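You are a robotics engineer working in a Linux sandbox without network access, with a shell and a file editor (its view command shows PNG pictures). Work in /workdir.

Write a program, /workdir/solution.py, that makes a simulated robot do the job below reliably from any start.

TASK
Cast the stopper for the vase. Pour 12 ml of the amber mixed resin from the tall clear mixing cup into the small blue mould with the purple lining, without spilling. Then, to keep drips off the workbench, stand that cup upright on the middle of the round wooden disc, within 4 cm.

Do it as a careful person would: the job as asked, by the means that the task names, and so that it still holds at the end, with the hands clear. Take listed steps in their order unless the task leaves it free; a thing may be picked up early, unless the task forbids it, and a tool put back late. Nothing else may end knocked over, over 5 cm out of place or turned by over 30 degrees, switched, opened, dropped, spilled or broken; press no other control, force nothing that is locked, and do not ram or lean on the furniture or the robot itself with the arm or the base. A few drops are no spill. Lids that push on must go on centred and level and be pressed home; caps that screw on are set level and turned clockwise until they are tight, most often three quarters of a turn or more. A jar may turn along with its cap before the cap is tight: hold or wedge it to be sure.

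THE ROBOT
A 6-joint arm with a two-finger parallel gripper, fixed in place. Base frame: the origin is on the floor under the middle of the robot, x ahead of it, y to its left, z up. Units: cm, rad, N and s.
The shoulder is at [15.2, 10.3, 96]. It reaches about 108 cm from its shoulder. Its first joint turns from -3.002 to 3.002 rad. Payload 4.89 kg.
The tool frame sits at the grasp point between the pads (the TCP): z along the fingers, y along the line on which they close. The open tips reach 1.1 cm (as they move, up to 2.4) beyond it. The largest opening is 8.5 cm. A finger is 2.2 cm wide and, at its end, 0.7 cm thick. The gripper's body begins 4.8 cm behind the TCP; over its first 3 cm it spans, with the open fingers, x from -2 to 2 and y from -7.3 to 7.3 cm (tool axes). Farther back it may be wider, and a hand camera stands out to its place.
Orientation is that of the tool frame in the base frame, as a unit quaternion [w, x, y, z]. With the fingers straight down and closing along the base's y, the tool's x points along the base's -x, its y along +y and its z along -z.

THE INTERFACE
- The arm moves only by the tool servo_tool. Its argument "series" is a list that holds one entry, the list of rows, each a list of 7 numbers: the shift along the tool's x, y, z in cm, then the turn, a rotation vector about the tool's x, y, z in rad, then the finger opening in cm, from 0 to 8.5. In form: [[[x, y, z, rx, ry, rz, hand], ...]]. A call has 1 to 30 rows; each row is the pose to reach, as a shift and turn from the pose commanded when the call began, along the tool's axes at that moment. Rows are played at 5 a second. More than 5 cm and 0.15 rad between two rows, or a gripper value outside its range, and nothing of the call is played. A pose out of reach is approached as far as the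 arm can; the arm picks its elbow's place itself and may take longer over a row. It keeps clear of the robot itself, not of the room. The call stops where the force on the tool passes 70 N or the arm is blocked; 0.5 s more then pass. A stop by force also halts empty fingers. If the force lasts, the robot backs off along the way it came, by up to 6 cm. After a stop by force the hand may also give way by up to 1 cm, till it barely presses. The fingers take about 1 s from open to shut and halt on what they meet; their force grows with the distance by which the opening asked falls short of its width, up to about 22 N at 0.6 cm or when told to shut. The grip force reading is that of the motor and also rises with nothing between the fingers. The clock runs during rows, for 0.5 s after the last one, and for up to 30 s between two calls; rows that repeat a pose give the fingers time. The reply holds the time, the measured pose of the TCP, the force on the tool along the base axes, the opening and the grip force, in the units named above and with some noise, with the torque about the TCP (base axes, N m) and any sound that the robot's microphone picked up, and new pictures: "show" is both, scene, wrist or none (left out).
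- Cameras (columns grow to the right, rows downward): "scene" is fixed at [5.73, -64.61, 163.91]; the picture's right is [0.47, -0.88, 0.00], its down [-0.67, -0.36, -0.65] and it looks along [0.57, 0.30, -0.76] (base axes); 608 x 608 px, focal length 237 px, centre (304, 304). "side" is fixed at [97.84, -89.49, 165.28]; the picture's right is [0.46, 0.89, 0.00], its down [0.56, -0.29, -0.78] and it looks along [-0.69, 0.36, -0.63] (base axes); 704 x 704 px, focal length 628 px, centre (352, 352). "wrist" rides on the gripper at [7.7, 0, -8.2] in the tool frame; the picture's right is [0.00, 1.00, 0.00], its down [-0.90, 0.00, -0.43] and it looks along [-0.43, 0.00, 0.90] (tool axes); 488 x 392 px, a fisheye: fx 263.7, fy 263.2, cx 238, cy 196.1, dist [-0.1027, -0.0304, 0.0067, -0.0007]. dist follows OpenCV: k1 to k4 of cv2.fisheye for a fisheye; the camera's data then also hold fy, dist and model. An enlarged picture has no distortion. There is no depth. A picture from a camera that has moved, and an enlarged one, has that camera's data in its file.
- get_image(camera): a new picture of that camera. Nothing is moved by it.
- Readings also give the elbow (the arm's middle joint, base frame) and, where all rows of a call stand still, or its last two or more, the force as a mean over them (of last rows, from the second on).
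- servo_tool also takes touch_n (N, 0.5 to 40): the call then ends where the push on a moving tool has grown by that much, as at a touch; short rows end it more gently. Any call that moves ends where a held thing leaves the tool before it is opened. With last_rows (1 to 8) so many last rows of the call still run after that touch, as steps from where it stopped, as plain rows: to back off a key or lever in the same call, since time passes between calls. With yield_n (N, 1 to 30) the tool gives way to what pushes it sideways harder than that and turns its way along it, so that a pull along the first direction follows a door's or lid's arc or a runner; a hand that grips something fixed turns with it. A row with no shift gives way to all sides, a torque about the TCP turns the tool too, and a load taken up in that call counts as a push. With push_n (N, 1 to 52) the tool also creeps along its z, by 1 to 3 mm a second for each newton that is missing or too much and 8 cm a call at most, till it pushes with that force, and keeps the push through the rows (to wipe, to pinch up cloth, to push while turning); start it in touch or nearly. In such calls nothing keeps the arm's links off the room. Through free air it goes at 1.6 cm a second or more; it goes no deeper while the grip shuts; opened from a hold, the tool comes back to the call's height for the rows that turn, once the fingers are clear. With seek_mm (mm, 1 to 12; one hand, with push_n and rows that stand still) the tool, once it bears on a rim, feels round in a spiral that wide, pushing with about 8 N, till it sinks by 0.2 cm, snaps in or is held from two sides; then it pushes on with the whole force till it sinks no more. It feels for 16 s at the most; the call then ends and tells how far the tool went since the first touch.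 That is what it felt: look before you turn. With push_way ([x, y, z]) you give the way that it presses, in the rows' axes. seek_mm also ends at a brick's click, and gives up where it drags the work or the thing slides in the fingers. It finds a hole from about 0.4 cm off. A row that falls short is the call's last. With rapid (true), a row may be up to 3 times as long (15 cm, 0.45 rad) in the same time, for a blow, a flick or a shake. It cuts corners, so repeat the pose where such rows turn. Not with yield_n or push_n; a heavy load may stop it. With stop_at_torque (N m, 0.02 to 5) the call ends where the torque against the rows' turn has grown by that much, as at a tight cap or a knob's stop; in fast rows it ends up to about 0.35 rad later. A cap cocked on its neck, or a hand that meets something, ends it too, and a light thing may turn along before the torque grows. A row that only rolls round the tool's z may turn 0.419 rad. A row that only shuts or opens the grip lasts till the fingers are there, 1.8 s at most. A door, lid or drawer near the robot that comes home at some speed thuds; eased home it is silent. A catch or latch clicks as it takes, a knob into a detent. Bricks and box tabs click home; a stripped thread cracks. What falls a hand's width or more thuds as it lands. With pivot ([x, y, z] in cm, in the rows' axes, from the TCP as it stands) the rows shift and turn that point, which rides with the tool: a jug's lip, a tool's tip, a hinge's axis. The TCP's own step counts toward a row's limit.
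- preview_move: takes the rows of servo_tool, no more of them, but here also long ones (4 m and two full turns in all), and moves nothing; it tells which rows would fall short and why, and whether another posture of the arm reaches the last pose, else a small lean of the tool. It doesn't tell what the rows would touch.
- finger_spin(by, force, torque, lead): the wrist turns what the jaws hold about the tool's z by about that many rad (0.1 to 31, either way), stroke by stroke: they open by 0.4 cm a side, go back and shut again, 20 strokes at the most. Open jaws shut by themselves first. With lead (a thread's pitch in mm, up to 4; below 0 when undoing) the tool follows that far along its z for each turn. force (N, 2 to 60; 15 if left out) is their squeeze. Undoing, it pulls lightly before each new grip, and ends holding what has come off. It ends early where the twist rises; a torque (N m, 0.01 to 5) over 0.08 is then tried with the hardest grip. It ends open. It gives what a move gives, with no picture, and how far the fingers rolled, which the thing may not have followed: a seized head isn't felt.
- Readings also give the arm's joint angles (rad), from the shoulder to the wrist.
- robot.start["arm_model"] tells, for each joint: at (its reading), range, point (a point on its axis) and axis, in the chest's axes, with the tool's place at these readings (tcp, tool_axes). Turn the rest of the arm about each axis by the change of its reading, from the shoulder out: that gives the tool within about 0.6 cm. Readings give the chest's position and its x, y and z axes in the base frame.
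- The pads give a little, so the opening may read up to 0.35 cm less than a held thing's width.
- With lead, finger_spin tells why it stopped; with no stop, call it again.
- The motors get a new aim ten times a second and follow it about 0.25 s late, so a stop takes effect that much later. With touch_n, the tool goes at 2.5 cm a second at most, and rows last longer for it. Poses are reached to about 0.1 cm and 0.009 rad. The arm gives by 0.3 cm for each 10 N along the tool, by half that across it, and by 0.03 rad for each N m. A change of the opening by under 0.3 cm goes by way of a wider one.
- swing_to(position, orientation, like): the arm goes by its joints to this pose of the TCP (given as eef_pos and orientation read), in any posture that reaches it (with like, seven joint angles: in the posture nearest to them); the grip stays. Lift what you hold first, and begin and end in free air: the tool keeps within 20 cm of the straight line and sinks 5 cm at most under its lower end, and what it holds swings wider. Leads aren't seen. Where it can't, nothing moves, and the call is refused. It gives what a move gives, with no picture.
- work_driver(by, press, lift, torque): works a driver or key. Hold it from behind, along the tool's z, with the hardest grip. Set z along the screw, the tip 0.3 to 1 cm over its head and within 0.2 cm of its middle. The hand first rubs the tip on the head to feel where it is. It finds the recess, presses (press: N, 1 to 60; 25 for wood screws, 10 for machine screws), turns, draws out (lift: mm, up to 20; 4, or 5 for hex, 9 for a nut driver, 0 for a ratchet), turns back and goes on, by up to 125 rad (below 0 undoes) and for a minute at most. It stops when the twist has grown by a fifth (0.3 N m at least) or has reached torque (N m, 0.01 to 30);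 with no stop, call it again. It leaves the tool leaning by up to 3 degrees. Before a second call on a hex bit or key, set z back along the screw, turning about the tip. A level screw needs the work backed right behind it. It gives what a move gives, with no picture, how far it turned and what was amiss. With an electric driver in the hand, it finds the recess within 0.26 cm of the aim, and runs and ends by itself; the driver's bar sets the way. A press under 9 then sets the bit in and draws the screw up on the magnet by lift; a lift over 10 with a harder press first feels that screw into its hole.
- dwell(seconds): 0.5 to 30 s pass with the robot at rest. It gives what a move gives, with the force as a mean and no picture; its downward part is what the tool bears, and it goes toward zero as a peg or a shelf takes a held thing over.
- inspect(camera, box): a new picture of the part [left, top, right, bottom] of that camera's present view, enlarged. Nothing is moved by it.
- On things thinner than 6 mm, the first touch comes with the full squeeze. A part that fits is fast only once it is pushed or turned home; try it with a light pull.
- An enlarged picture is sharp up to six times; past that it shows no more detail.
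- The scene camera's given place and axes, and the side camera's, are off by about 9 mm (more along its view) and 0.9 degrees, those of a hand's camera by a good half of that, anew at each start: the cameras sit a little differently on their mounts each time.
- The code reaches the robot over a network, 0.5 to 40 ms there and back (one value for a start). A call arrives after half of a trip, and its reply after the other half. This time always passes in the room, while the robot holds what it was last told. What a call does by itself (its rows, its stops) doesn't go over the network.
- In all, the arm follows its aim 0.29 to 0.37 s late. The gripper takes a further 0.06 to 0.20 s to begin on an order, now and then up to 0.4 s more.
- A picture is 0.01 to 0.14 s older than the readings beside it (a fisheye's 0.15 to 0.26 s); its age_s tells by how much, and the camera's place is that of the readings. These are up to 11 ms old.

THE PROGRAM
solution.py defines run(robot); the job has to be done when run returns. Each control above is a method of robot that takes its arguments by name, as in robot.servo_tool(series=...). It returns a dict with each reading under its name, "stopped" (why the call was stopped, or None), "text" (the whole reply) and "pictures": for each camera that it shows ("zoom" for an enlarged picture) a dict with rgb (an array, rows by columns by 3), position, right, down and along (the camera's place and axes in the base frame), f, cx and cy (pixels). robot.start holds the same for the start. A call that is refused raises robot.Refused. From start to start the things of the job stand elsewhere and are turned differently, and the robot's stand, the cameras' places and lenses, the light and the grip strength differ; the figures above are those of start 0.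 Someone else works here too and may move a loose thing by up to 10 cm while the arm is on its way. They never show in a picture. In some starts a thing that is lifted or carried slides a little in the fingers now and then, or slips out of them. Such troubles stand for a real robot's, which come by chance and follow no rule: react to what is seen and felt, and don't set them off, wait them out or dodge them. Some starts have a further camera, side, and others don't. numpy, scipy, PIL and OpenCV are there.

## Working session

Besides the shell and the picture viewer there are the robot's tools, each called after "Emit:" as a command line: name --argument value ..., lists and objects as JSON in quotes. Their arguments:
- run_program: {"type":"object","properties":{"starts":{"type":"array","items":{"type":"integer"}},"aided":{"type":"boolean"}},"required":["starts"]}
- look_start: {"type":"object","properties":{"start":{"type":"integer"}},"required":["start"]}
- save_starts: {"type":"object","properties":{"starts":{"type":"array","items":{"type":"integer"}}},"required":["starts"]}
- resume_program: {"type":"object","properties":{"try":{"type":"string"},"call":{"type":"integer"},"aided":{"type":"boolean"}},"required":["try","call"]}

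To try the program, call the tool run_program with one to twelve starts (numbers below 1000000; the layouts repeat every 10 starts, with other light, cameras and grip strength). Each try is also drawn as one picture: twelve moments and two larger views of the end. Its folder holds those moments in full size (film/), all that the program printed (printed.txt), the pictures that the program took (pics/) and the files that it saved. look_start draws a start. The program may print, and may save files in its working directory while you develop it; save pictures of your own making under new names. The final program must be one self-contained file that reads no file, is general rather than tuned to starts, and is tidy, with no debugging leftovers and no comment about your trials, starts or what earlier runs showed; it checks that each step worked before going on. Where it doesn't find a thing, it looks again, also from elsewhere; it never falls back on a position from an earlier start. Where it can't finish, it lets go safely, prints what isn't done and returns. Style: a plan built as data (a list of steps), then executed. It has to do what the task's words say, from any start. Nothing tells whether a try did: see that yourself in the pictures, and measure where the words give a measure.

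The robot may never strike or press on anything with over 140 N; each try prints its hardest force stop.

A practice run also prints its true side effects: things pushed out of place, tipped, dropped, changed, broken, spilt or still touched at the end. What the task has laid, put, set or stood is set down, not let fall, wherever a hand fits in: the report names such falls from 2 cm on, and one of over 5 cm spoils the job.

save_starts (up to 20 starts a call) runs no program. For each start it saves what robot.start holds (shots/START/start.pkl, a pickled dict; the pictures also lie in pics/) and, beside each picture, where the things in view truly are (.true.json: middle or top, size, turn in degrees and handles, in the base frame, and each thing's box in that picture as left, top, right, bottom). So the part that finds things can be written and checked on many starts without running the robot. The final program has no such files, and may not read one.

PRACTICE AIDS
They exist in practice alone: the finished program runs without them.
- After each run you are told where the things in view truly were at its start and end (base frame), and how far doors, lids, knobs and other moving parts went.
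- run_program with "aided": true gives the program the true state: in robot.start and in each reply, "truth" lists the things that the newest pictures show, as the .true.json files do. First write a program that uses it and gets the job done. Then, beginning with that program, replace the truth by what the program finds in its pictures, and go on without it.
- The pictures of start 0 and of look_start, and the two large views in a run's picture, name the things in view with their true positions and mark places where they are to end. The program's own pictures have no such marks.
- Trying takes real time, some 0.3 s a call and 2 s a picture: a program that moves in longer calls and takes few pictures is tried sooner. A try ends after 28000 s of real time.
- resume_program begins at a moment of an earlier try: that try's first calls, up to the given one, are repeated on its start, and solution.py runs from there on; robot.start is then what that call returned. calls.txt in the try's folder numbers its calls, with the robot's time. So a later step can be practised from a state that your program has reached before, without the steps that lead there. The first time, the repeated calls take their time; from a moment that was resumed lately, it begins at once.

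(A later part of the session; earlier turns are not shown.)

```bash
cd /workdir && cat runs/011_start22/log.txt | cut -c1-150; grep -v '^  ' runs/011_start24/log.txt
```

```text
find the mould and the disc #4 12.6 8.5  arm 29.87 
find the cup with the resin #6 16.7 8.5 tilt 0.01 V 40.40 head -7.727 arm 34.94 [72.5  29.37 98.87]
true up the hand's camera #8 20.3 8.5 tilt 0.01 V 40.40 head -7.727 arm 0.27 [72.5  29.37 98.87]
pick up the cup #15 38.2 6.78 tilt 0.54 V 43.11 head -7.588 arm 0.00 [ 2.    0.17 -1.68]
gauge #23 52.7 6.71 tilt 49.92 V 40.52 head -2.331 arm 48.90 [ 2.15  0.18 -1.67] 0.0 [44.84 45.55 94.59]
  dry #26 59.1 6.54 tilt 67.62 V 35.87 head -0.315 arm 69.01 [ 2.52  0.18 -1.52] 35.87
gauge #29 64.2 6.54 tilt 50.95 V 40.54 head -2.200 arm 51.39 [ 2.52  0.22 -1.54] -0.02 [44.85 45.45 94.67]
  dry #31 68.5 6.54 tilt 68.93 V 37.20 head -0.138 arm 70.92 [ 2.52  0.18 -1.51] 37.2
  dry #32 69.9 6.54 tilt 69.47 V 36.59 head -0.096 arm 70.92 [ 2.5   0.14 -1.49] 36.89
  dry #33 71.4 6.54 tilt 70.55 V 36.34 head 0.011 arm 71.58 [ 2.54  0.19 -1.49] 36.59
  dry #34 72.8 6.54 tilt 70.14 V 36.16 head -0.035 arm 71.60 [ 2.51  0.13 -1.5 ] 36.47
  dry #35 74.2 6.54 tilt 70.18 V 36.04 head -0.035 arm 71.60 [ 2.53  0.16 -1.51] 36.25
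  dry #36 75.7 6.54 tilt 70.00 V 37.89 head -0.008 arm 72.32 [ 2.53  0.16 -1.47] 36.25
  dry #37 77.2 6.54 tilt 70.16 V 37.43 head -0.003 arm 72.32 [ 2.54  0.15 -1.48] 36.8
  dry #38 78.6 6.54 tilt 70.97 V 37.00 head 0.070 arm 72.68 [ 2.53  0.18 -1.49] 37.22
  run #39 80.1 6.54 tilt 71.29 V 36.99 head 0.102 arm 73.01 [ 2.56  0.15 -1.51] 37.22
  run #40 81.6 6.54 tilt 71.62 V 35.32 head 0.095 arm 73.01 [ 2.57  0.18 -1.46] 37.22
  run #41 83.0 6.54 tilt 72.04 V 35.13 head 0.133 arm 73.28 [ 2.56  0.16 -1.45] 37.22
  run #42 84.5 6.54 tilt 71.27 V 35.21 head 0.057 arm 73.28 [ 2.51  0.16 -1.49] 37.22
  run #43 86.0 6.54 tilt 72.30 V 34.58 head 0.145 arm 74.01 [ 2.49  0.16 -1.52] 37.22
  run #44 87.4 6.54 tilt 72.88 V 33.00 head 0.165 arm 74.01 [ 2.53  0.19 -1.51] 37.22
  run #45 88.9 6.54 tilt 73.35 V 32.09 head 0.189 arm 74.59 [ 2.52  0.17 -1.48] 37.22
  run #46 90.3 6.54 tilt 73.20 V 31.54 head 0.161 arm 74.52 [ 2.54  0.18 -1.5 ] 37.22
  run #47 91.7 6.54 tilt 73.65 V 30.27 head 0.174 arm 74.85 [ 2.53  0.17 -1.48] 37.22
  run #48 93.2 6.54 tilt 74.02 V 28.03 head 0.154 arm 74.85 [ 2.54  0.18 -1.48] 37.22
  run #49 94.6 6.54 tilt 74.35 V 27.83 head 0.181 arm 75.31 [ 2.56  0.15 -1.49] 37.22
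  run #50 96.1 6.54 tilt 74.57 V 26.89 head 0.179 arm 75.61 [ 2.56  0.14 -1.43] 37.22
  run #51 97.5 6.54 tilt 75.16 V 24.50 head 0.175 arm 75.88 [ 2.54  0.19 -1.46] 37.22
gauge #54 103.2 6.54 tilt 49.96 V 29.75 head -2.688 arm 50.52 [ 2.52  0.23 -1.55] 10.77 [44.86 45.42 94.66]
  dry #56 107.6 6.54 tilt 70.39 V 26.67 head -0.263 arm 72.91 [ 2.49  0.13 -1.49] 26.67
  dry #57 109.1 6.54 tilt 71.65 V 26.07 head -0.143 arm 73.42 [ 2.5   0.15 -1.47] 26.37
  dry #58 110.5 6.54 tilt 71.90 V 25.05 head -0.145 arm 73.42 [ 2.52  0.15 -1.49] 26.07
  dry #59 112.0 6.54 tilt 72.21 V 26.47 head -0.072 arm 74.09 [ 2.5   0.17 -1.5 ] 26.27
  dry #60 113.4 6.54 tilt 72.87 V 24.37 head -0.061 arm 73.98 [ 2.54  0.19 -1.52] 25.56
  dry #61 114.9 6.54 tilt 72.71 V 24.93 head -0.062 arm 73.98 [ 2.54  0.19 -1.53] 24.99
  dry #62 116.3 6.54 tilt 73.21 V 24.82 head -0.013 arm 74.36 [ 2.55  0.2  -1.55] 24.88
  dry #63 117.8 6.54 tilt 73.51 V 25.15 head 0.028 arm 74.75 [ 2.55  0.21 -1.53] 24.88
  run #64 119.2 6.54 tilt 74.49 V 24.17 head 0.101 arm 75.08 [ 2.54  0.17 -1.49] 24.88
  run #65 120.7 6.54 tilt 74.39 V 23.52 head 0.072 arm 75.08 [ 2.56  0.14 -1.48] 24.88
  run #66 122.1 6.54 tilt 73.95 V 25.65 head 0.086 arm 75.85 [ 2.51  0.17 -1.47] 24.88
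  run #67 123.6 6.54 tilt 75.19 V 23.59 head 0.154 arm 75.85 [ 2.53  0.15 -1.4 ] 24.88
  run #68 125.0 6.54 tilt 74.57 V 25.05 head 0.132 arm 75.85 [ 2.53  0.18 -1.44] 24.88
  run #69 126.4 6.54 tilt 75.21 V 23.91 head 0.165 arm 76.54 [ 2.56  0.18 -1.51] 24.88
  run #70 127.9 6.54 tilt 75.41 V 23.56 head 0.175 arm 76.54 [ 2.57  0.15 -1.51] 24.88
  run #71 129.3 6.54 tilt 75.91 V 22.21 head 0.187 arm 76.89 [ 2.56  0.19 -1.46] 24.88
gauge #74 135.0 6.54 tilt 50.20 V 27.02 head -2.759 arm 50.81 [ 2.5   0.21 -1.55] 13.5 [44.86 45.4  94.61]
pour 12 ml into the mould #75 139.8 6.54 tilt 0.23 V 29.20 head -8.150 arm 0.45 [ 2.55  0.19 -1.51]
TROUBLE #82 155.7 6.54 tilt 0.17 V 27.53 head -8.220 arm 0.93 [ 2.54  0.12 -1.5 ] the disc is not under the cup
TROUBLE #89 168.7 6.54 tilt 0.24 V 28.09 head -8.193 arm 0.85 [ 2.56  0.17 -1.42] the disc is not under the cup
TROUBLE #96 181.5 6.54 tilt 0.34 V 27.77 head -8.199 arm 0.69 [ 2.56  0.15 -1.5 ] the disc is not under the cup
TROUBLE #103 194.3 6.54 tilt 0.29 V 27.92 head -8.196 arm 0.56 [ 2.6   0.14 -1.48] the disc is not under the cup
TROUBLE #110 207.4 6.54 tilt 0.18 V 27.62 head -8.216 arm 0.57 [ 2.56  0.13 -1.48] the disc is not under the cup
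TROUBLE #117 220.3 6.54 tilt 0.06 V 27.82 head -8.216 arm 0.53 [ 2.57  0.15 -1.47] the disc is not under the cup
TROUBLE #124 233.1 6.47 tilt 0.07 V 28.64 head -8.182 arm -1.88 [ 3.03  0.19 -1.31] the disc is not under the cup
TROUBLE #131 246.1 6.4 tilt 0.23 V 28.43 head -8.180 arm -6.16 [ 3.63  0.19 -1.13] the disc is not under the cup
find the mould and the disc #9 15.6 8.53  arm 29.74 
find the cup with the resin #11 19.5 8.53 tilt 0.02 V 37.50 head -7.839 arm 35.21 [ 22.01 -59.04  99.36]
true up the hand's camera #13 23.7 8.53 tilt 0.02 V 37.50 head -7.839 arm -0.11 [ 22.01 -59.04  99.36]
pick up the cup #20 41.7 6.79 tilt 0.63 V 40.70 head -7.674 arm 0.30 [ 1.92  0.11 -1.72]
gauge #28 55.1 6.75 tilt 50.65 V 39.93 head -2.256 arm 48.17 [ 2.43  0.17 -1.77] 0.0 [ 45.59 -39.81  94.94]
gauge #58 100.3 6.75 tilt 51.33 V 26.37 head -2.638 arm 51.14 [ 2.46  0.17 -1.83] 13.57 [ 45.49 -39.81  95.03]
pour 12 ml into the mould #59 105.3 6.75 tilt 0.66 V 27.67 head -8.182 arm -0.02 [ 2.48  0.12 -1.89]
TROUBLE #66 119.3 6.53 tilt 2.99 V 26.87 head -8.051 arm 1.30 [ 2.8   0.18 -1.62] the disc is not under the cup
TROUBLE #73 132.1 6.41 tilt 3.13 V 27.07 head -8.033 arm -4.33 [ 3.74  0.16 -1.25] the disc is not under the cup
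TROUBLE #84 151.6 6.22 tilt 2.92 V 27.07 head -8.048 arm -10.62 [ 4.04  0.2  -1.21] stopped in row 11: the arm was blocked (forearm on something outside); the commanded pose is now the measured one
TROUBLE #94 168.8 6.22 tilt 0.23 V 26.78 head -8.246 arm -11.43 [ 4.11  0.18 -1.2 ] stopped in row 10: the arm was blocked (forearm on something outside); the commanded pose is now the measured one
TROUBLE #104 185.8 6.22 tilt 2.57 V 27.29 head -8.065 arm -13.36 [ 4.44  0.18 -1.19] stopped in row 10: the arm was blocked (forearm on something outside); the commanded pose is now the measured one
TROUBLE #111 197.8 6.14 tilt 0.28 V 27.61 head -8.210 arm -15.39 [ 4.75  0.19 -1.24] stopped in row 9: the arm was blocked (forearm on something outside); the commanded pose is now the measured one
TROUBLE #118 209.8 6.12 tilt 0.16 V 27.39 head -8.227 arm -15.37 [ 4.76  0.2  -1.2 ] stopped in row 9: the arm was blocked (forearm on something outside); the commanded pose is now the measured one
TROUBLE #125 221.5 6.09 tilt 0.35 V 30.18 head -8.103 arm -21.27 [ 5.72  0.14 -0.99] stopped in row 7: the arm was blocked (forearm on something outside); the commanded pose is now the measured one
```

```bash
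cd /workdir && ls && ls dev runs && wc -l dev/p*.py && cat dev/build.sh dev/hook.py && cat dev/p0_head.py dev/p1_camera.py
```

```text
dev
pics
runs
shots
solution.py
start0
dev:
__pycache__
build.sh
cal5.pkl
calls.py
common.py
exp1.py
exp2.py
hook.py
lib0.py
p0_head.py
p1_camera.py
p2_cup.py
p3_find.py
p4_arm.py
p5_job.py
sheet.py
t_cal.py
t_cal2.py
t_cal3.py
t_cup.py
t_find.py
t_find2.py
t_find3.py
t_fing.py
t_glob.py
t_glob2.py
t_glob3.py
t_m0.py
t_seq.py
t_strip.py
t_tmp.py
t_top.py
t_unwrap.py
t_v.py

runs:
002_start0
003_start0
004_start0
005_start20
005_start21
005_start22
005_start23
005_start24
005_start25
006_start0
006_start22
006_start25
006_start27
007_start20
007_start23
008_start20
009_start20
009_start23
010_start20
011_start22
011_start24
   66 dev/p0_head.py
  172 dev/p1_camera.py
  183 dev/p2_cup.py
  114 dev/p3_find.py
  113 dev/p4_arm.py
  418 dev/p5_job.py
 1066 total
cd /workdir
if [ "$1" = final ]; then cat dev/p[0-5]_*.py | grep -v DEBUG > solution.py; else cat dev/p[0-5]_*.py dev/hook.py $1 > solution.py; fi
python3 -c "import solution" && rm -rf __pycache__; wc -l solution.py


import pickle
class Logged:
    def __init__(s, robot):
        s.r = robot; s.start = robot.start; s.Refused = robot.Refused; s.log = [('start', '', {}, robot.start)]; s.tag = ''; s.clock = 0
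    def __getattr__(s, name):
        def call(**kw):
            o = getattr(s.r, name)(**kw); s.log.append((name, s.tag, kw, o)); s.clock = o.get('clock', s.clock); return o
        return call
_run, _init = run, Job.__init__
def run(robot):
    R = Logged(robot); F = open('log.txt', 'w'); cups = []; J = []
    np.set_printoptions(precision=2, suppress=True)
    Job.__init__ = lambda s, r: (J.append(s), _init(s, r))[1]
    def note(tag, *more):
        job = J[0]; c = job.cup; cups.append((tag, len(R.log) - 1, c and dict(c.__dict__)))
        print(tag, '#%d' % (len(R.log) - 1), R.clock, job.arm.width, 'tilt %.2f V %.2f head %.3f' % (c.tilt / DEGREE, c.volume(), c.head) if c else '',
              'arm %.2f' % (np.arctan2(-job.arm.axes[2, 2], job.arm.axes[2, 0]) / DEGREE - 45),
              job.held.rim if job.held else c.rim if c else '', *[np.round(m, 2) if not isinstance(m, Exception) else m for m in more], file=F, flush=True)
    DEBUG['note'] = note
    try:
        _run(R)
    finally:
        pickle.dump(dict(log=R.log, cups=cups, mount=J[0].mount, bench=J[0].bench, mould=J[0].mould), open('log.pkl', 'wb'))
"""Casts the stopper: pours 12 ml of resin from the mixing cup into the mould, then stands the cup on the disc.

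The cup is held at a slant, so that the hand's camera looks along its axis. The outlines of its rim and of the
resin then give the cup's seat in the fingers and the ml that it holds, and the pour is steered by those.
Lengths are in cm and angles in rad; places are in the base frame unless said otherwise.
"""
import itertools
from contextlib import suppress
from dataclasses import dataclass, replace
from typing import Callable

import cv2
import numpy as np
from scipy import ndimage
from scipy.optimize import brentq, least_squares
from scipy.spatial.transform import Rotation

UP = np.array([0.0, 0.0, 1.0])
DEGREE = np.pi / 180

# The job
DOSE = 12.0
DOSE_SLACK = 0.8
OFF_MIDDLE = 2.5
MOST_TROUBLES = 8

# The things
BENCH_HEIGHT = 90.0
RIM_RADIUS = 3.75
RIM_HEIGHT = 9.42
MOUTH_RADIUS = 3.61
CUP_TAPER = 0.095
CUP_DEPTH = 9.37
RESIN_HEIGHT = 1.4
MOULD_RADIUS = 2.4
MOULD_HEIGHT = 5.0
DISC_RADIUS = 11.0
DISC_HEIGHT = 1.8

# The grip and the moves
OPEN = 8.5
GRIP_OPENING = 6.45
GRIP_DEPTH = 2.8
GRIP_PITCH = 45 * DEGREE
LEAST_SQUEEZE = 0.25
CARRY_HEIGHT = 15.0
CLEAR_HEIGHT = 19.0
HOVER_HEIGHT = 30.0
REACH = 112.0

# The pour
GAUGE_TILT = 50 * DEGREE
LIP_SHORT = 0.2
RUNNING_HEAD = 0.1
RUNNING_SAG = 0.4

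# The pictures
WIDEST_RAY = 1.3
RIM_SAMPLES = 120
DEBUG = {}


class Trouble(Exception):
    """A step did not work."""


# ---------------------------------------------------------------- pictures

def unit(v):
    return v / np.linalg.norm(v, axis=-1, keepdims=True)


def level(angle):
    """Level unit vector(s) at this angle from the base's x."""
    return np.stack([np.cos(angle), np.sin(angle), np.zeros_like(angle, dtype=float)], -1)


def turn(rotvec):
    return Rotation.from_rotvec(rotvec).as_matrix()


def apart(first, second):
    """The level distance between two places."""
    return float(np.linalg.norm((first - second)[:2]))


def at_height(place, z):
    return np.array([place[0], place[1], z])


def around(count):
    return np.arange(count) * 2 * np.pi / count


def sample(image, uv):
    uv = np.asarray(uv, np.float32)
    return cv2.remap(image, uv[..., 0], uv[..., 1], cv2.INTER_LINEAR, borderMode=cv2.BORDER_REPLICATE)


def vertex(left, middle, right):
    """Where a parabola through three equally spaced values peaks, from the middle one."""
    return np.clip(0.5 * (left - right) / np.minimum(left - 2 * middle + right, -1e-9), -0.5, 0.5)


def row_peaks(scores, offsets):
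    """The offset and the height of each row's best score."""
    rows = np.arange(len(scores))
    best = np.clip(scores.argmax(1), 1, len(offsets) - 2)
    shift = vertex(scores[rows, best - 1], scores[rows, best], scores[rows, best + 1])
    return offsets[best] + shift * (offsets[1] - offsets[0]), scores[rows, best]


class View:
    """A picture and its camera. `mount` corrects the camera's seat: a turn and a shift in its own axes."""

    def __init__(self, picture, mount=np.zeros(6)):
        self.picture = picture
        self.rgb = np.asarray(picture["rgb"], np.float32)
        axes = np.column_stack([picture["right"], picture["down"], picture["along"]])
        axes = Rotation.from_matrix(axes).as_matrix()
        self.axes = axes @ turn(mount[:3])
        self.eye = np.asarray(picture["position"], float) + axes @ mount[3:]
        self.focal = np.array([picture["f"], picture.get("fy", picture["f"])])
        self.fisheye = picture.get("model") == "fisheye"
        self.centre = np.array([picture["cx"], picture["cy"]]) + (0.5 if self.fisheye else -0.5)
        self.dist = np.append(picture.get("dist", []), np.zeros(5))

    def bend(self, angle):
        """Distance from the picture's centre, in focal lengths, of a ray at this angle to the axis."""
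        k = self.dist
        if self.fisheye:
            s = angle * angle
            return angle * (1 + s * (k[0] + s * (k[1] + s * (k[2] + s * k[3]))))
        slope = np.tan(np.minimum(angle, 1.5))
        s = np.minimum(slope * slope, 4.0)
        return slope * (1 + s * (k[0] + s * (k[1] + s * k[4])))

    def project(self, points):
        local = (points - self.eye) @ self.axes
        off_axis = np.hypot(local[..., 0], local[..., 1]) + 1e-9
        angle = np.arctan2(off_axis, local[..., 2])
        radius = np.where(angle < WIDEST_RAY, self.bend(angle), 20.0)
        return self.centre + self.focal * local[..., :2] * (radius / off_axis)[..., None]

    def rays(self, uv):
        flat = (np.asarray(uv, float) - self.centre) / self.focal
        radius = np.linalg.norm(flat, axis=-1, keepdims=True) + 1e-9
        angles = np.linspace(0, WIDEST_RAY, 600)
        angle = np.interp(radius, self.bend(angles), angles)
        return np.concatenate([flat / radius * np.sin(angle), np.cos(angle)], -1) @ self.axes.T

    def on_level(self, uv, z):
        ray = self.rays(uv)
        return self.eye + ray * ((z - self.eye[2]) / np.minimum(ray[..., 2:], -1e-3))

    def shows(self, uv):
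        """Whether these pixels show the room: inside the picture and not on the gripper."""
        u, v = uv[..., 0], uv[..., 1]
        inside = (u > 1) & (v > 1) & (u < self.rgb.shape[1] - 2) & (v < self.rgb.shape[0] - 2)
        if not self.fisheye:
            return inside
        x, y = np.abs(u - self.centre[0]) / self.focal[0], (v - self.centre[1]) / self.focal[1]
        gripper = (y > 0.58) | ((y > 0.14) & (x > 0.24) & (x < 0.52)) | ((y > 0.32) & (x > 0.24))
        return inside & (np.hypot(x, y) < 0.88) & ~gripper

    def box_around(self, points):
        """The box in this picture whose enlargement just holds these points."""
        local = (points - self.eye) @ self.axes
        (left, top), (right, bottom) = (bound(local[:, :2] / local[:, 2:], axis=0) for bound in (np.min, np.max))
        corners = np.array([[left, top, 1], [right, top, 1], [left, bottom, 1], [right, bottom, 1]])
        u, v = np.clip(self.project(self.eye + corners @ self.axes.T), 0, self.rgb.shape[1::-1]).T
        return [int(u[::2].max()), int(v[:2].max()), int(u[1::2].min()), int(v[2:].min())]

    def from_above(self, grid, image=None):
        """The picture as it falls on a level grid of points, and where it covers that grid."""
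        uv = self.project(grid)
        return sample(self.rgb if image is None else image, uv), self.shows(uv)


def level_grid(middle, half, step, z):
    ticks = np.arange(-half, half + step / 2, step)
    x, y = np.meshgrid(middle[0] + ticks, middle[1] + ticks)
    return np.stack([x, y, np.full_like(x, z)], -1)


def wooden(rgb):
    """Pixels with the brown of the bench or of other wood."""
    red, green, blue = np.moveaxis(cv2.GaussianBlur(rgb, (0, 0), 0.8), -1, 0)
    return (red > 55) & (green > 0.6 * red) & (green < 0.97 * red) & (blue > 0.18 * red) & (blue < 0.86 * red)


def bench_matches(first, second, bench_z, search):
    """Pixels of two views that show the same specks on the bench."""
    step, patch = 0.12, 11
    reach = patch + int(search / step)
    grid = level_grid((first.eye + second.eye) / 2, 36, step, bench_z)
    tops, shared = [], True
    for view in (first, second):
        top, seen = view.from_above(grid, np.log(view.rgb.mean(2) + 20))
        tops.append(cv2.GaussianBlur(top, (0, 0), 1.0) - cv2.GaussianBlur(top, (0, 0), 6.0))
        bare = view.from_above(grid, wooden(view.rgb).astype(np.float32))[0] > 0.5
        bare = ndimage.binary_closing(bare, iterations=4)
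        shared = shared & seen & bare & (unit(grid - view.eye)[..., 2] < -0.5)
    shared = cv2.erode(shared.astype(np.uint8), np.ones((2 * patch + 1,) * 2, np.uint8))
    shared[:reach] = shared[-reach:] = shared[:, :reach] = shared[:, -reach:] = 0
    specks = cv2.goodFeaturesToTrack(np.clip(tops[0], -0.12, 0.12), 350, 0.01, 12, mask=shared, blockSize=7)
    here, there = [], []
    for u, v in [] if specks is None else specks[:, 0].astype(int):
        fit = cv2.matchTemplate(tops[1][v - reach:v + reach + 1, u - reach:u + reach + 1],
                                tops[0][v - patch:v + patch + 1, u - patch:u + patch + 1], cv2.TM_CCOEFF_NORMED)
        row, col = np.unravel_index(fit.argmax(), fit.shape)
        if fit[row, col] > 0.7 and 0 < row < len(fit) - 1 and 0 < col < len(fit) - 1:
            shift = np.array([col + vertex(*fit[row, col - 1:col + 2]), row + vertex(*fit[row - 1:row + 2, col])])
            here.append(grid[v, u])
            there.append(grid[v, u] + np.append((shift - reach + patch) * step, 0))
    return first.project(np.reshape(here, (-1, 3))), second.project(np.reshape(there, (-1, 3)))


def calibrate(pictures):
    """The hand camera's seat and the bench's height that make its pictures agree, and how many specks agree."""
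    state = np.zeros(7)
    spread = np.array([0.01, 0.01, 0.01, 0.5, 0.5, 0.5, 0.05])
    for search, scales in ((3.0, (8.0, 2.0, 0.7)), (0.6, (0.7, 0.35))):
        views = [View(picture, state[:6]) for picture in pictures]
        pairs = [(i, j, *bench_matches(views[i], views[j], BENCH_HEIGHT + state[6], search))
                 for i, j in itertools.combinations(range(len(views)), 2)]

        def misses(guess):
            seated = [View(picture, guess[:6]) for picture in pictures]
            return np.concatenate([seated[i].project(seated[j].on_level(b, BENCH_HEIGHT + guess[6])) - a
                                   for i, j, a, b in pairs])

        for scale in scales:
            state = least_squares(lambda guess: np.append(misses(guess) / scale, guess / spread / 2), state,
                                  loss="cauchy", x_scale=spread, max_nfev=15).x
    return state[:6], BENCH_HEIGHT + state[6], int((np.linalg.norm(misses(state), axis=1) < 0.7).sum())
```

```bash
cd /workdir && cat dev/p2_cup.py
```

```text
# ---------------------------------------------------------------- the cup and its resin

@dataclass
class Cup:
    """The cup: the centre of its rim, its axes (z out of the mouth, y across the grip) and the resin's height."""
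    rim: np.ndarray
    axes: np.ndarray
    surface: float = 0.0
    squeeze: float = 0.0

    @property
    def tilt(self):
        return float(np.arccos(np.clip(self.axes[2, 2], -1, 1)))

    @property
    def lip(self):
        """The point of the rim over which the cup pours."""
        return self.rim + self.axes[:, 0] * RIM_RADIUS

    @property
    def head(self):
        """How high the resin stands over the rim's lowest point."""
        return self.surface - self.rim[2] + RIM_RADIUS * np.sin(self.tilt)

    @property
    def foot(self):
        return self.rim - self.axes[:, 2] * RIM_HEIGHT

    def stretch(self, angle):
        """The factor by which the grip's squeeze changes the radius."""
        return 1 - self.squeeze * np.sin(angle) ** 2

    def rim_points(self, angle, wider=0.0):
        radius = RIM_RADIUS * self.stretch(angle) + wider
        return self.rim + (level(angle) * radius[..., None]) @ self.axes.T

    def off_rim(self, view, uv):
        """How far outside the rim these pixels lie, in its plane."""
        eye, rays = (view.eye - self.rim) @ self.axes, view.rays(uv) @ self.axes
        x, y, _ = (eye - rays * (eye[2] / rays[:, 2:])).T
        return np.hypot(x, y) - RIM_RADIUS * self.stretch(np.arctan2(y, x))

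    def off_shore(self, view, uv):
        """How far beyond the cup's wall or floor these pixels lie, on the resin's surface."""
        x, y, z = ((view.on_level(uv, self.surface) - self.rim) @ self.axes).T
        wall = (MOUTH_RADIUS + CUP_TAPER * z) * self.stretch(np.arctan2(y, x))
        return np.maximum(np.hypot(x, y) - wall, -z - CUP_DEPTH)

    def volume(self, surface=None):
        """The ml that lie under a level surface at this height."""
        surface = self.surface if surface is None else surface
        slices = 600
        depth = (np.arange(slices) + 0.5) * CUP_DEPTH / slices
        radius = MOUTH_RADIUS - CUP_TAPER * depth
        above_axis = surface - self.rim[2] + depth * np.cos(self.tilt)
        chord = np.clip(above_axis / max(np.sin(self.tilt), 0.01) / radius, -1, 1)
        area = radius ** 2 * (np.arccos(-chord) + chord * np.sqrt(1 - chord ** 2))
        return float(area.mean() * CUP_DEPTH)

    def holding(self, ml):
        return replace(self, surface=brentq(lambda z: self.volume(z) - ml, self.rim[2] - 15, self.rim[2] + 15))

    def brimming_tilt(self):
        """The tilt at which the resin reaches the lip."""
        ml = self.volume()
        return brentq(lambda tilt: replace(self, axes=turn([0, tilt, 0])).holding(ml).head, 0.1, 1.55)


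def slid(cup, other):
    """Whether two seats of the cup in the fingers differ by more than its creep and the pictures' doubt."""
    return np.linalg.norm(cup.rim - other.rim) > 0.3 or np.linalg.norm(cup.foot - other.foot) > 0.65


def amber(rgb):
    """Pixels with the deep amber of resin that is seen through the cup's mouth."""
    red, green, blue = np.moveaxis(cv2.GaussianBlur(rgb, (0, 0), 0.8), -1, 0)
    return (red > 50) & (blue < 0.2 * red) & (green > 0.46 * red) & (green < 0.78 * red)


def from_grey(view):
    """How far each pixel's colour lies from the middling grey of the cup's rim."""
    rgb = cv2.GaussianBlur(view.rgb, (0, 0), 0.6)
    light = rgb.mean(2)
    return np.linalg.norm(rgb - light[..., None], axis=2) + 0.6 * np.abs(light - np.clip(light, 85, 150))


def rim_line(inner, middle, outer):
    """How much a spot stands out from both sides as a thin grey line."""
    return 0.7 * np.minimum(inner, outer) + 0.3 * np.maximum(inner, outer) - middle


def seek_rim(view, colour, cup, reach):
    """The cup, moved to where a thin grey ring shows best within `reach` cm."""
    step, angles = 0.06, around(72)
    count = int(reach / step)
    ticks = np.arange(-count - 80, count + 81) * step
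    plane = cup.rim + ticks[None, :, None] * cup.axes[:, 0] + ticks[:, None, None] * cup.axes[:, 1]
    flat = sample(colour, view.project(plane))

    def shifted(radius, angle):
        u, v = np.rint(80 + radius * level(angle)[:2] / step).astype(int)
        return flat[v:v + 2 * count + 1, u:u + 2 * count + 1]

    sizes = np.arange(0.86, 1.16, 0.02)
    scores = np.array([sum(np.clip(rim_line(*(shifted(size * RIM_RADIUS * cup.stretch(angle) + side, angle)
                                              for side in (-0.26, 0, 0.26))), -6, 12) for angle in angles)
                       for size in sizes])
    size, row, col = np.unravel_index(scores.argmax(), scores.shape)
    return replace(cup, rim=view.eye + (plane[80 + row, 80 + col] - view.eye) / sizes[size])


def rim_pixels(view, colour, cup, reach):
    """Pixels on the rim's line near where this cup has it."""
    angles, offsets = around(RIM_SAMPLES), np.arange(-reach, reach + 0.01, 0.02)
    scores = rim_line(*(sample(colour, view.project(cup.rim_points(angles[:, None], offsets + side)))
                        for side in (-0.24, 0, 0.24)))
    offset, score = row_peaks(ndimage.gaussian_filter1d(scores, 3.0, axis=1), offsets)
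    good = (score > 3) & (np.abs(offset) < reach - 0.03)
    return view.project(cup.rim_points(angles[good], offset[good]))


def shore_pixels(view, cup):
    """Pixels on the outline of the resin inside the rim, without the notches that glints cut into it."""
    mouth = np.zeros(view.rgb.shape[:2], np.uint8)
    cv2.fillPoly(mouth, [np.rint(view.project(cup.rim_points(around(60), wider=-0.2))).astype(np.int32)], 1)
    pool = cv2.morphologyEx(mouth & amber(view.rgb), cv2.MORPH_OPEN, np.ones((3, 3), np.uint8))
    outline = max(cv2.findContours(pool, cv2.RETR_EXTERNAL, cv2.CHAIN_APPROX_NONE)[0], key=cv2.contourArea, default=[])
    if len(outline) < 30:
        return np.zeros((0, 2))
    cv2.fillConvexPoly(pool, cv2.convexHull(outline), 1)
    inset = cv2.distanceTransform(pool, cv2.DIST_L2, 3)[outline[:, 0, 1], outline[:, 0, 0]]
    line = ndimage.gaussian_filter1d(outline[:, 0].astype(float), 3.0, axis=0, mode="wrap")
    outward = unit(np.roll(line, -1, 0) - np.roll(line, 1, 0) + 1e-9)[:, ::-1] * [-1, 1]
    offsets = np.arange(-4, 5.01, 0.25)
    depth = sample(view.rgb[..., 0] - 2 * view.rgb[..., 2], line[:, None] + outward[:, None] * offsets[:, None])
    offset, fall = row_peaks(-ndimage.gaussian_filter1d(depth, 3.0, axis=1, order=1), offsets)
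    shore = line + outward * offset[:, None]
    return shore[(fall > 2) & (inset < 1 + len(line) / 150) & (cup.off_rim(view, shore) < -0.4)][::2]


def fit_cup(view, guess, reach=0.0, standing_on=None):
    """The cup with resin in it that a view shows within `reach` of the guess, or None.

    With `standing_on`, the height of what bears it, the cup is taken to be upright there.
    """
    colour = from_grey(view)
    first = seek_rim(view, colour, guess, reach) if reach else guess
    spread = np.array([1.0, 1.0, 1.0, 0.1, 0.1, 1.0, 0.01])
    if standing_on is not None:
        first = replace(first, rim=view.on_level(view.project(first.rim), standing_on + RIM_HEIGHT))
        spread = np.array([1.0, 1.0, 0.03, 0.001, 0.001, 1.0, 0.0002])
    first = first.holding(max(guess.volume(), 5.0))
    pixel = np.linalg.norm(first.rim - view.eye) / view.focal[0]

    def moved(change):
        return Cup(first.rim + change[:3], first.axes @ turn([change[3], change[4], 0]),
                   first.surface + change[5], first.squeeze + change[6])

    def misses(change):
        cup = moved(change)
        return cup.off_rim(view, rim) / pixel, cup.off_shore(view, shore) / slope

    def weighed(change, rim_scale, shore_scale):
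        off_rim, off_shore = misses(change)
        return np.concatenate([off_rim / rim_scale, off_shore / shore_scale, change / spread])

    change = np.zeros(7)
    for band, loss in ((0.3, "soft_l1"), (0.16, "cauchy")):
        cup = moved(change)
        rim, shore = rim_pixels(view, colour, cup, band), shore_pixels(view, cup)
        if len(rim) < 0.3 * RIM_SAMPLES or len(shore) < 15:
            return None
        slope = np.hypot(*(cup.off_shore(view, shore + step) - cup.off_shore(view, shore) for step in np.eye(2)))
        slope = np.maximum(slope, 0.2 * pixel)
        for _ in range(2):
            off_rim, off_shore = (np.median(np.abs(miss)) for miss in misses(change))
            change = least_squares(weighed, change, args=(0.2 + 1.5 * off_rim, 0.2 + 4 * off_shore),
                                   loss=loss, x_scale=spread, max_nfev=12).x
    on_rim, on_shore = (np.abs(miss) < 0.8 + 0.08 / pixel for miss in misses(change))
    DEBUG.update(rim=rim, shore=shore, q=(on_rim.sum() / RIM_SAMPLES, on_shore.mean(), off_rim, off_shore), cup=moved(change))
    return moved(change) if on_rim.sum() > 0.35 * RIM_SAMPLES and on_shore.mean() > 0.6 else None
```

```bash
cd /workdir && cat dev/p3_find.py dev/p4_arm.py
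```

```text
# ---------------------------------------------------------------- finding things

def round_kernel(radius):
    ticks = np.arange(-int(radius), int(radius) + 1)
    return (np.hypot(*np.meshgrid(ticks, ticks)) <= radius).astype(np.float32)


def share(mask, radius):
    """The share of the mask within this many pixels of each pixel."""
    kernel = round_kernel(radius)
    return cv2.filter2D(mask.astype(np.float32), -1, kernel / kernel.sum(), borderType=cv2.BORDER_CONSTANT)


def peaks(score, grid, least, window):
    """The grid's points at which the score peaks over `least`, the best first."""
    found = (score > least) & (score == ndimage.maximum_filter(score, window))
    spots = []
    for spot in grid[found][np.argsort(-score[found])][:200]:
        if all(apart(spot, other) > 2 for other in spots):
            spots.append(spot)
    return spots


def fit_circle(points, middle, radius, scale):
    """The middle and the radius of the circle through most of these points, and how many lie on it."""
    def misses(circle):
        return np.linalg.norm(points[:, :2] - circle[:2], axis=1) - circle[2]

    if len(points) < 3:
        return middle, radius, 0
    circle = least_squares(misses, [middle[0], middle[1], radius], loss="cauchy", f_scale=scale).x
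    return np.append(circle[:2], middle[2]), circle[2], int((np.abs(misses(circle)) < 2 * scale).sum())


def lining(rgb):
    """Pixels with the purple of the mould's lining, and those as dark as its hollow."""
    red, green, blue = np.moveaxis(cv2.GaussianBlur(rgb, (0, 0), 0.7), -1, 0)
    purple = (green < 0.8 * np.minimum(red, blue) - 3) & (red > 0.5 * blue) & (red < 1.6 * blue)
    return purple, (green < 26) & (red < 70) & (blue < red + 32)


def lined(view, top):
    """Whether the view shows the lining's purple round this middle."""
    ring = top + level(around(36))[None] * 0.87 * MOULD_RADIUS
    return sample(lining(view.rgb)[0].astype(np.float32), view.project(ring)).mean() > 0.4


def mould_spots(view, grid):
    """Places on a level grid where the view shows a mould-sized purple top round a dark or amber hollow."""
    radius = MOULD_RADIUS / (grid[0, 1, 0] - grid[0, 0, 0])
    masks = np.dstack([*lining(view.rgb), amber(view.rgb), view.rgb[..., 1] > 75])
    flat, seen = view.from_above(grid, masks.astype(np.float32))
    purple, dark, resin, light = np.moveaxis(flat * seen[..., None], -1, 0)
    top = np.maximum.reduce([purple, dark, resin])
    score = 2 * share(top, radius) - 2.25 * share(top, 1.5 * radius)
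    likely = (share(purple, radius) > 0.2) & (share(dark + resin, radius / 2) > 0.3) & (share(light, 2 * radius) > 0.25)
    return peaks(score * likely, grid, 0.4, int(radius))


def fit_mould(view, near, reach):
    """The middle of the mould's top near a place, at that place's height, and how wide it looks there; or None."""
    purple, dark = lining(view.rgb)
    top = cv2.GaussianBlur((purple | dark).astype(np.float32), (0, 0), 0.7)
    angles, radii = around(72), np.arange(0.65, 1.4, 0.015) * MOULD_RADIUS
    for spot in mould_spots(view, level_grid(near, reach + 2 * MOULD_RADIUS, 0.2, near[2])):
        spokes = sample(top, view.project(spot + level(angles)[:, None] * radii[:, None]))
        spokes = np.maximum.accumulate(spokes[:, ::-1], axis=1)
        blur = 1.7 * np.linalg.norm(spot - view.eye) / view.focal[0]
        edge = radii[0] + spokes.sum(1) * (radii[1] - radii[0]) + blur
        middle, radius, count = fit_circle(spot + level(angles) * edge[:, None], spot, MOULD_RADIUS, 0.12)
        if count > 0.6 * len(angles) and abs(radius / MOULD_RADIUS - 1) < 0.2:
            return middle, radius
    return None


def resin_spots(view, grid):
    """Places on a level grid where the view shows an amber patch as wide as the cup's floor."""
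    step = grid[0, 1, 0] - grid[0, 0, 0]
    top, seen = view.from_above(grid)
    red, green, blue = np.moveaxis(top + 1, -1, 0)
    depth = np.clip((red - blue) / red, 0, 1) * ((green > 0.42 * red) & (green < 0.85 * red) & (red > 50) & seen)
    return peaks(share(depth, 2.2 / step) - np.median(depth[depth > 0]) if depth.any() else depth, grid, 0.08, int(4 / step))


def fit_disc(view, near, reach):
    """The middle of the wooden disc's top near a place, at that place's height; or None."""
    step, angles = 0.25, around(120)
    grid = level_grid(near, reach + DISC_RADIUS + 1, step, near[2])
    top, seen = view.from_above(grid)
    shade = cv2.GaussianBlur(np.log(top + 20), (0, 0), 1.0)
    slopes = np.stack([cv2.Sobel(shade, -1, 1, 0), cv2.Sobel(shade, -1, 0, 1)]) / 8
    xx, yy, xy = ((slopes[i] * slopes[j]).sum(-1) * seen for i, j in ((0, 0), (1, 1), (0, 1)))
    strength = xx + yy + 0.02 ** 2
    ticks = np.arange(-DISC_RADIUS - 1, DISC_RADIUS + 1.01, step)
    x, y = np.meshgrid(ticks, ticks)
    ring = np.exp(-0.5 * ((np.hypot(x, y) - DISC_RADIUS) / 0.25) ** 2)
    bearing = 2 * np.arctan2(y, x)
    score = (cv2.filter2D((xx - yy) / strength, -1, ring * np.cos(bearing), borderType=cv2.BORDER_CONSTANT)
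             + cv2.filter2D(2 * xy / strength, -1, ring * np.sin(bearing), borderType=cv2.BORDER_CONSTANT)) / ring.sum()
    radii, inside = DISC_RADIUS + np.arange(-0.8, 0.81, 0.05), DISC_RADIUS - np.arange(0.9, 2.2, 0.15)
    for spot in peaks(score, grid, 0.2, 20)[:6]:
        uv = view.project(spot + level(angles)[:, None] * radii[:, None])
        rise = ndimage.gaussian_filter1d(sample(np.log(view.rgb + 20), uv), 2.5, axis=1, order=1)
        edge, _ = row_peaks(np.linalg.norm(rise, axis=2) - 0.3 * rise.sum(2), radii)
        border, shown = sample(view.rgb, view.project(spot + level(angles)[:, None] * inside[:, None])), view.shows(uv).all(1)
        even = np.abs(np.log((border + 20) / (np.median(border[shown], axis=(0, 1)) + 20))).max(2) < 0.2
        plain = shown & ((even & wooden(border)).mean(1) > 0.8)
        middle, radius, count = fit_circle((spot + level(angles) * edge[:, None])[plain], spot, DISC_RADIUS, 0.12)
        DEBUG.setdefault('dq', []).append((round(radius, 1), count, int(shown.sum())))
        if count > max(0.35 * len(angles), 0.6 * shown.sum()):
            return middle
    return None


# ---------------------------------------------------------------- the arm

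def cup_axes(heading, tilt=0.0):
    """The axes of a cup that is tipped toward a heading."""
    return turn(UP * heading) @ turn([0, tilt, 0])


def tool_axes(heading, pitch):
    """The axes of a tool that points toward a heading, `pitch` below level, and closes on a level line."""
    return cup_axes(heading, pitch) @ np.array([[0.0, 0, 1], [0, -1, 0], [1, 0, 0]])


def angle_between(axes, other):
    return Rotation.from_matrix(axes.T @ other).magnitude()


class Arm:
    """Smooth moves in the base frame. A pose is a place and axes; a way gives a pose for each t from 0 to 1."""

    def __init__(self, robot):
        self.robot = robot
        self.opening = OPEN
        start = robot.start
        self.hub = np.add(start["chest position"], np.dot(start["arm_model"]["point"][0], start["chest axes"]))
        self.read(start)

    def read(self, reply):
        w, x, y, z = reply["orientation"]
        self.axes = Rotation.from_quat([x, y, z, w]).as_matrix()
        self.place = np.array(reply["eef_pos"], float)
        self.width = reply["width"]
        self.picture = reply.get("pictures", {}).get("wrist")

    @property
    def heading(self):
        return float(np.arctan2(self.axes[0, 1], -self.axes[1, 1]))

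    @property
    def squeeze(self):
        """How far something between the fingers keeps them from the opening asked."""
        return self.width - self.opening

    def bearing(self, place):
        return float(np.arctan2(place[1] - self.hub[1], place[0] - self.hub[0]))

    def rows(self, poses):
        return [[*((place - self.place) @ self.axes).tolist(),
                 *Rotation.from_matrix(self.axes.T @ axes).as_rotvec().tolist(), float(self.opening)]
                for place, axes in poses]

    def can_follow(self, poses):
        return "would fall short" not in self.robot.preview_move(series=[self.rows(poses)])

    def play(self, poses, rest=2, show="wrist", touch=None):
        """Goes through poses, one a row. Tells whether a touch ended the move; falling short is trouble."""
        options = {"touch_n": touch} if touch else {}
        reply = self.robot.servo_tool(series=[self.rows(poses + poses[-1:] * rest)], show=show, **options)
        self.read(reply)
        touched = bool(touch and reply["stopped"])
        if not touched and np.linalg.norm(self.place - poses[-1][0]) > 1.0:
            raise Trouble(reply["stopped"] or "the arm fell short of its aim")
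        return touched

    def glide(self, way, pace, turn_pace, show="wrist", **options):
        """Follows a way, easing in and out, at up to these cm and rad a row."""
        probes = [way(t) for t in np.linspace(0, 1, 11)]
        rows = 1 + 15 * max(max(np.linalg.norm(b[0] - a[0]) / pace, angle_between(a[1], b[1]) / turn_pace)
                            for a, b in zip(probes, probes[1:]))
        legs = int(np.ceil(rows / 25))
        ramp = np.linspace(0, 1, int(round(rows / legs)) + 1)[1:]
        return any(self.play([way((leg + t) / legs) for t in ramp ** 2 * (3 - 2 * ramp)],
                             show=show if leg == legs - 1 else "none", **options) for leg in range(legs))

    def move(self, place, axes=None, pivot=(0, 0, 0), pace=2.5, **options):
        """Goes to a pose so that the pivot, a point in the tool's frame, moves in a straight line."""
        first_axes, last_axes = self.axes, self.axes if axes is None else axes
        first, last = self.place + first_axes @ pivot, place + last_axes @ pivot
        twist = Rotation.from_matrix(last_axes @ first_axes.T).as_rotvec()

        def way(t):
            now = turn(twist * t) @ first_axes
            return first + (last - first) * t - now @ pivot, now

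        return self.glide(way, pace, 0.08, **options)

    def way_round(self, place, heading, pitch):
        """A way round the arm's first joint to a pose, on which the wrist keeps within its range."""
        def polar(place, heading, pitch):
            bearing = self.bearing(place)
            swing = (heading - bearing + 0.2) % (2 * np.pi) - 0.2
            return np.array([bearing, apart(place, self.hub), place[2], swing, pitch])

        fingers = self.axes[:, 2]
        first = polar(self.place, self.heading, np.arctan2(-fingers[2], fingers @ level(self.heading)))
        last = polar(place, heading, pitch)
        roll = Rotation.from_matrix(tool_axes(self.heading, first[4]).T @ self.axes).as_rotvec()

        def way(t):
            bearing, radius, z, swing, pitch = first + (last - first) * t
            return (at_height(self.hub + radius * level(bearing), z),
                    tool_axes(bearing + swing, pitch) @ turn(roll * (1 - t)))

        return way

    def rise_to(self, z):
        if self.place[2] < z - 1:
            self.move(at_height(self.place, z), show="none")

    def set_fingers(self, opening):
        self.opening = opening
        self.play([(self.place, self.axes)])
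```

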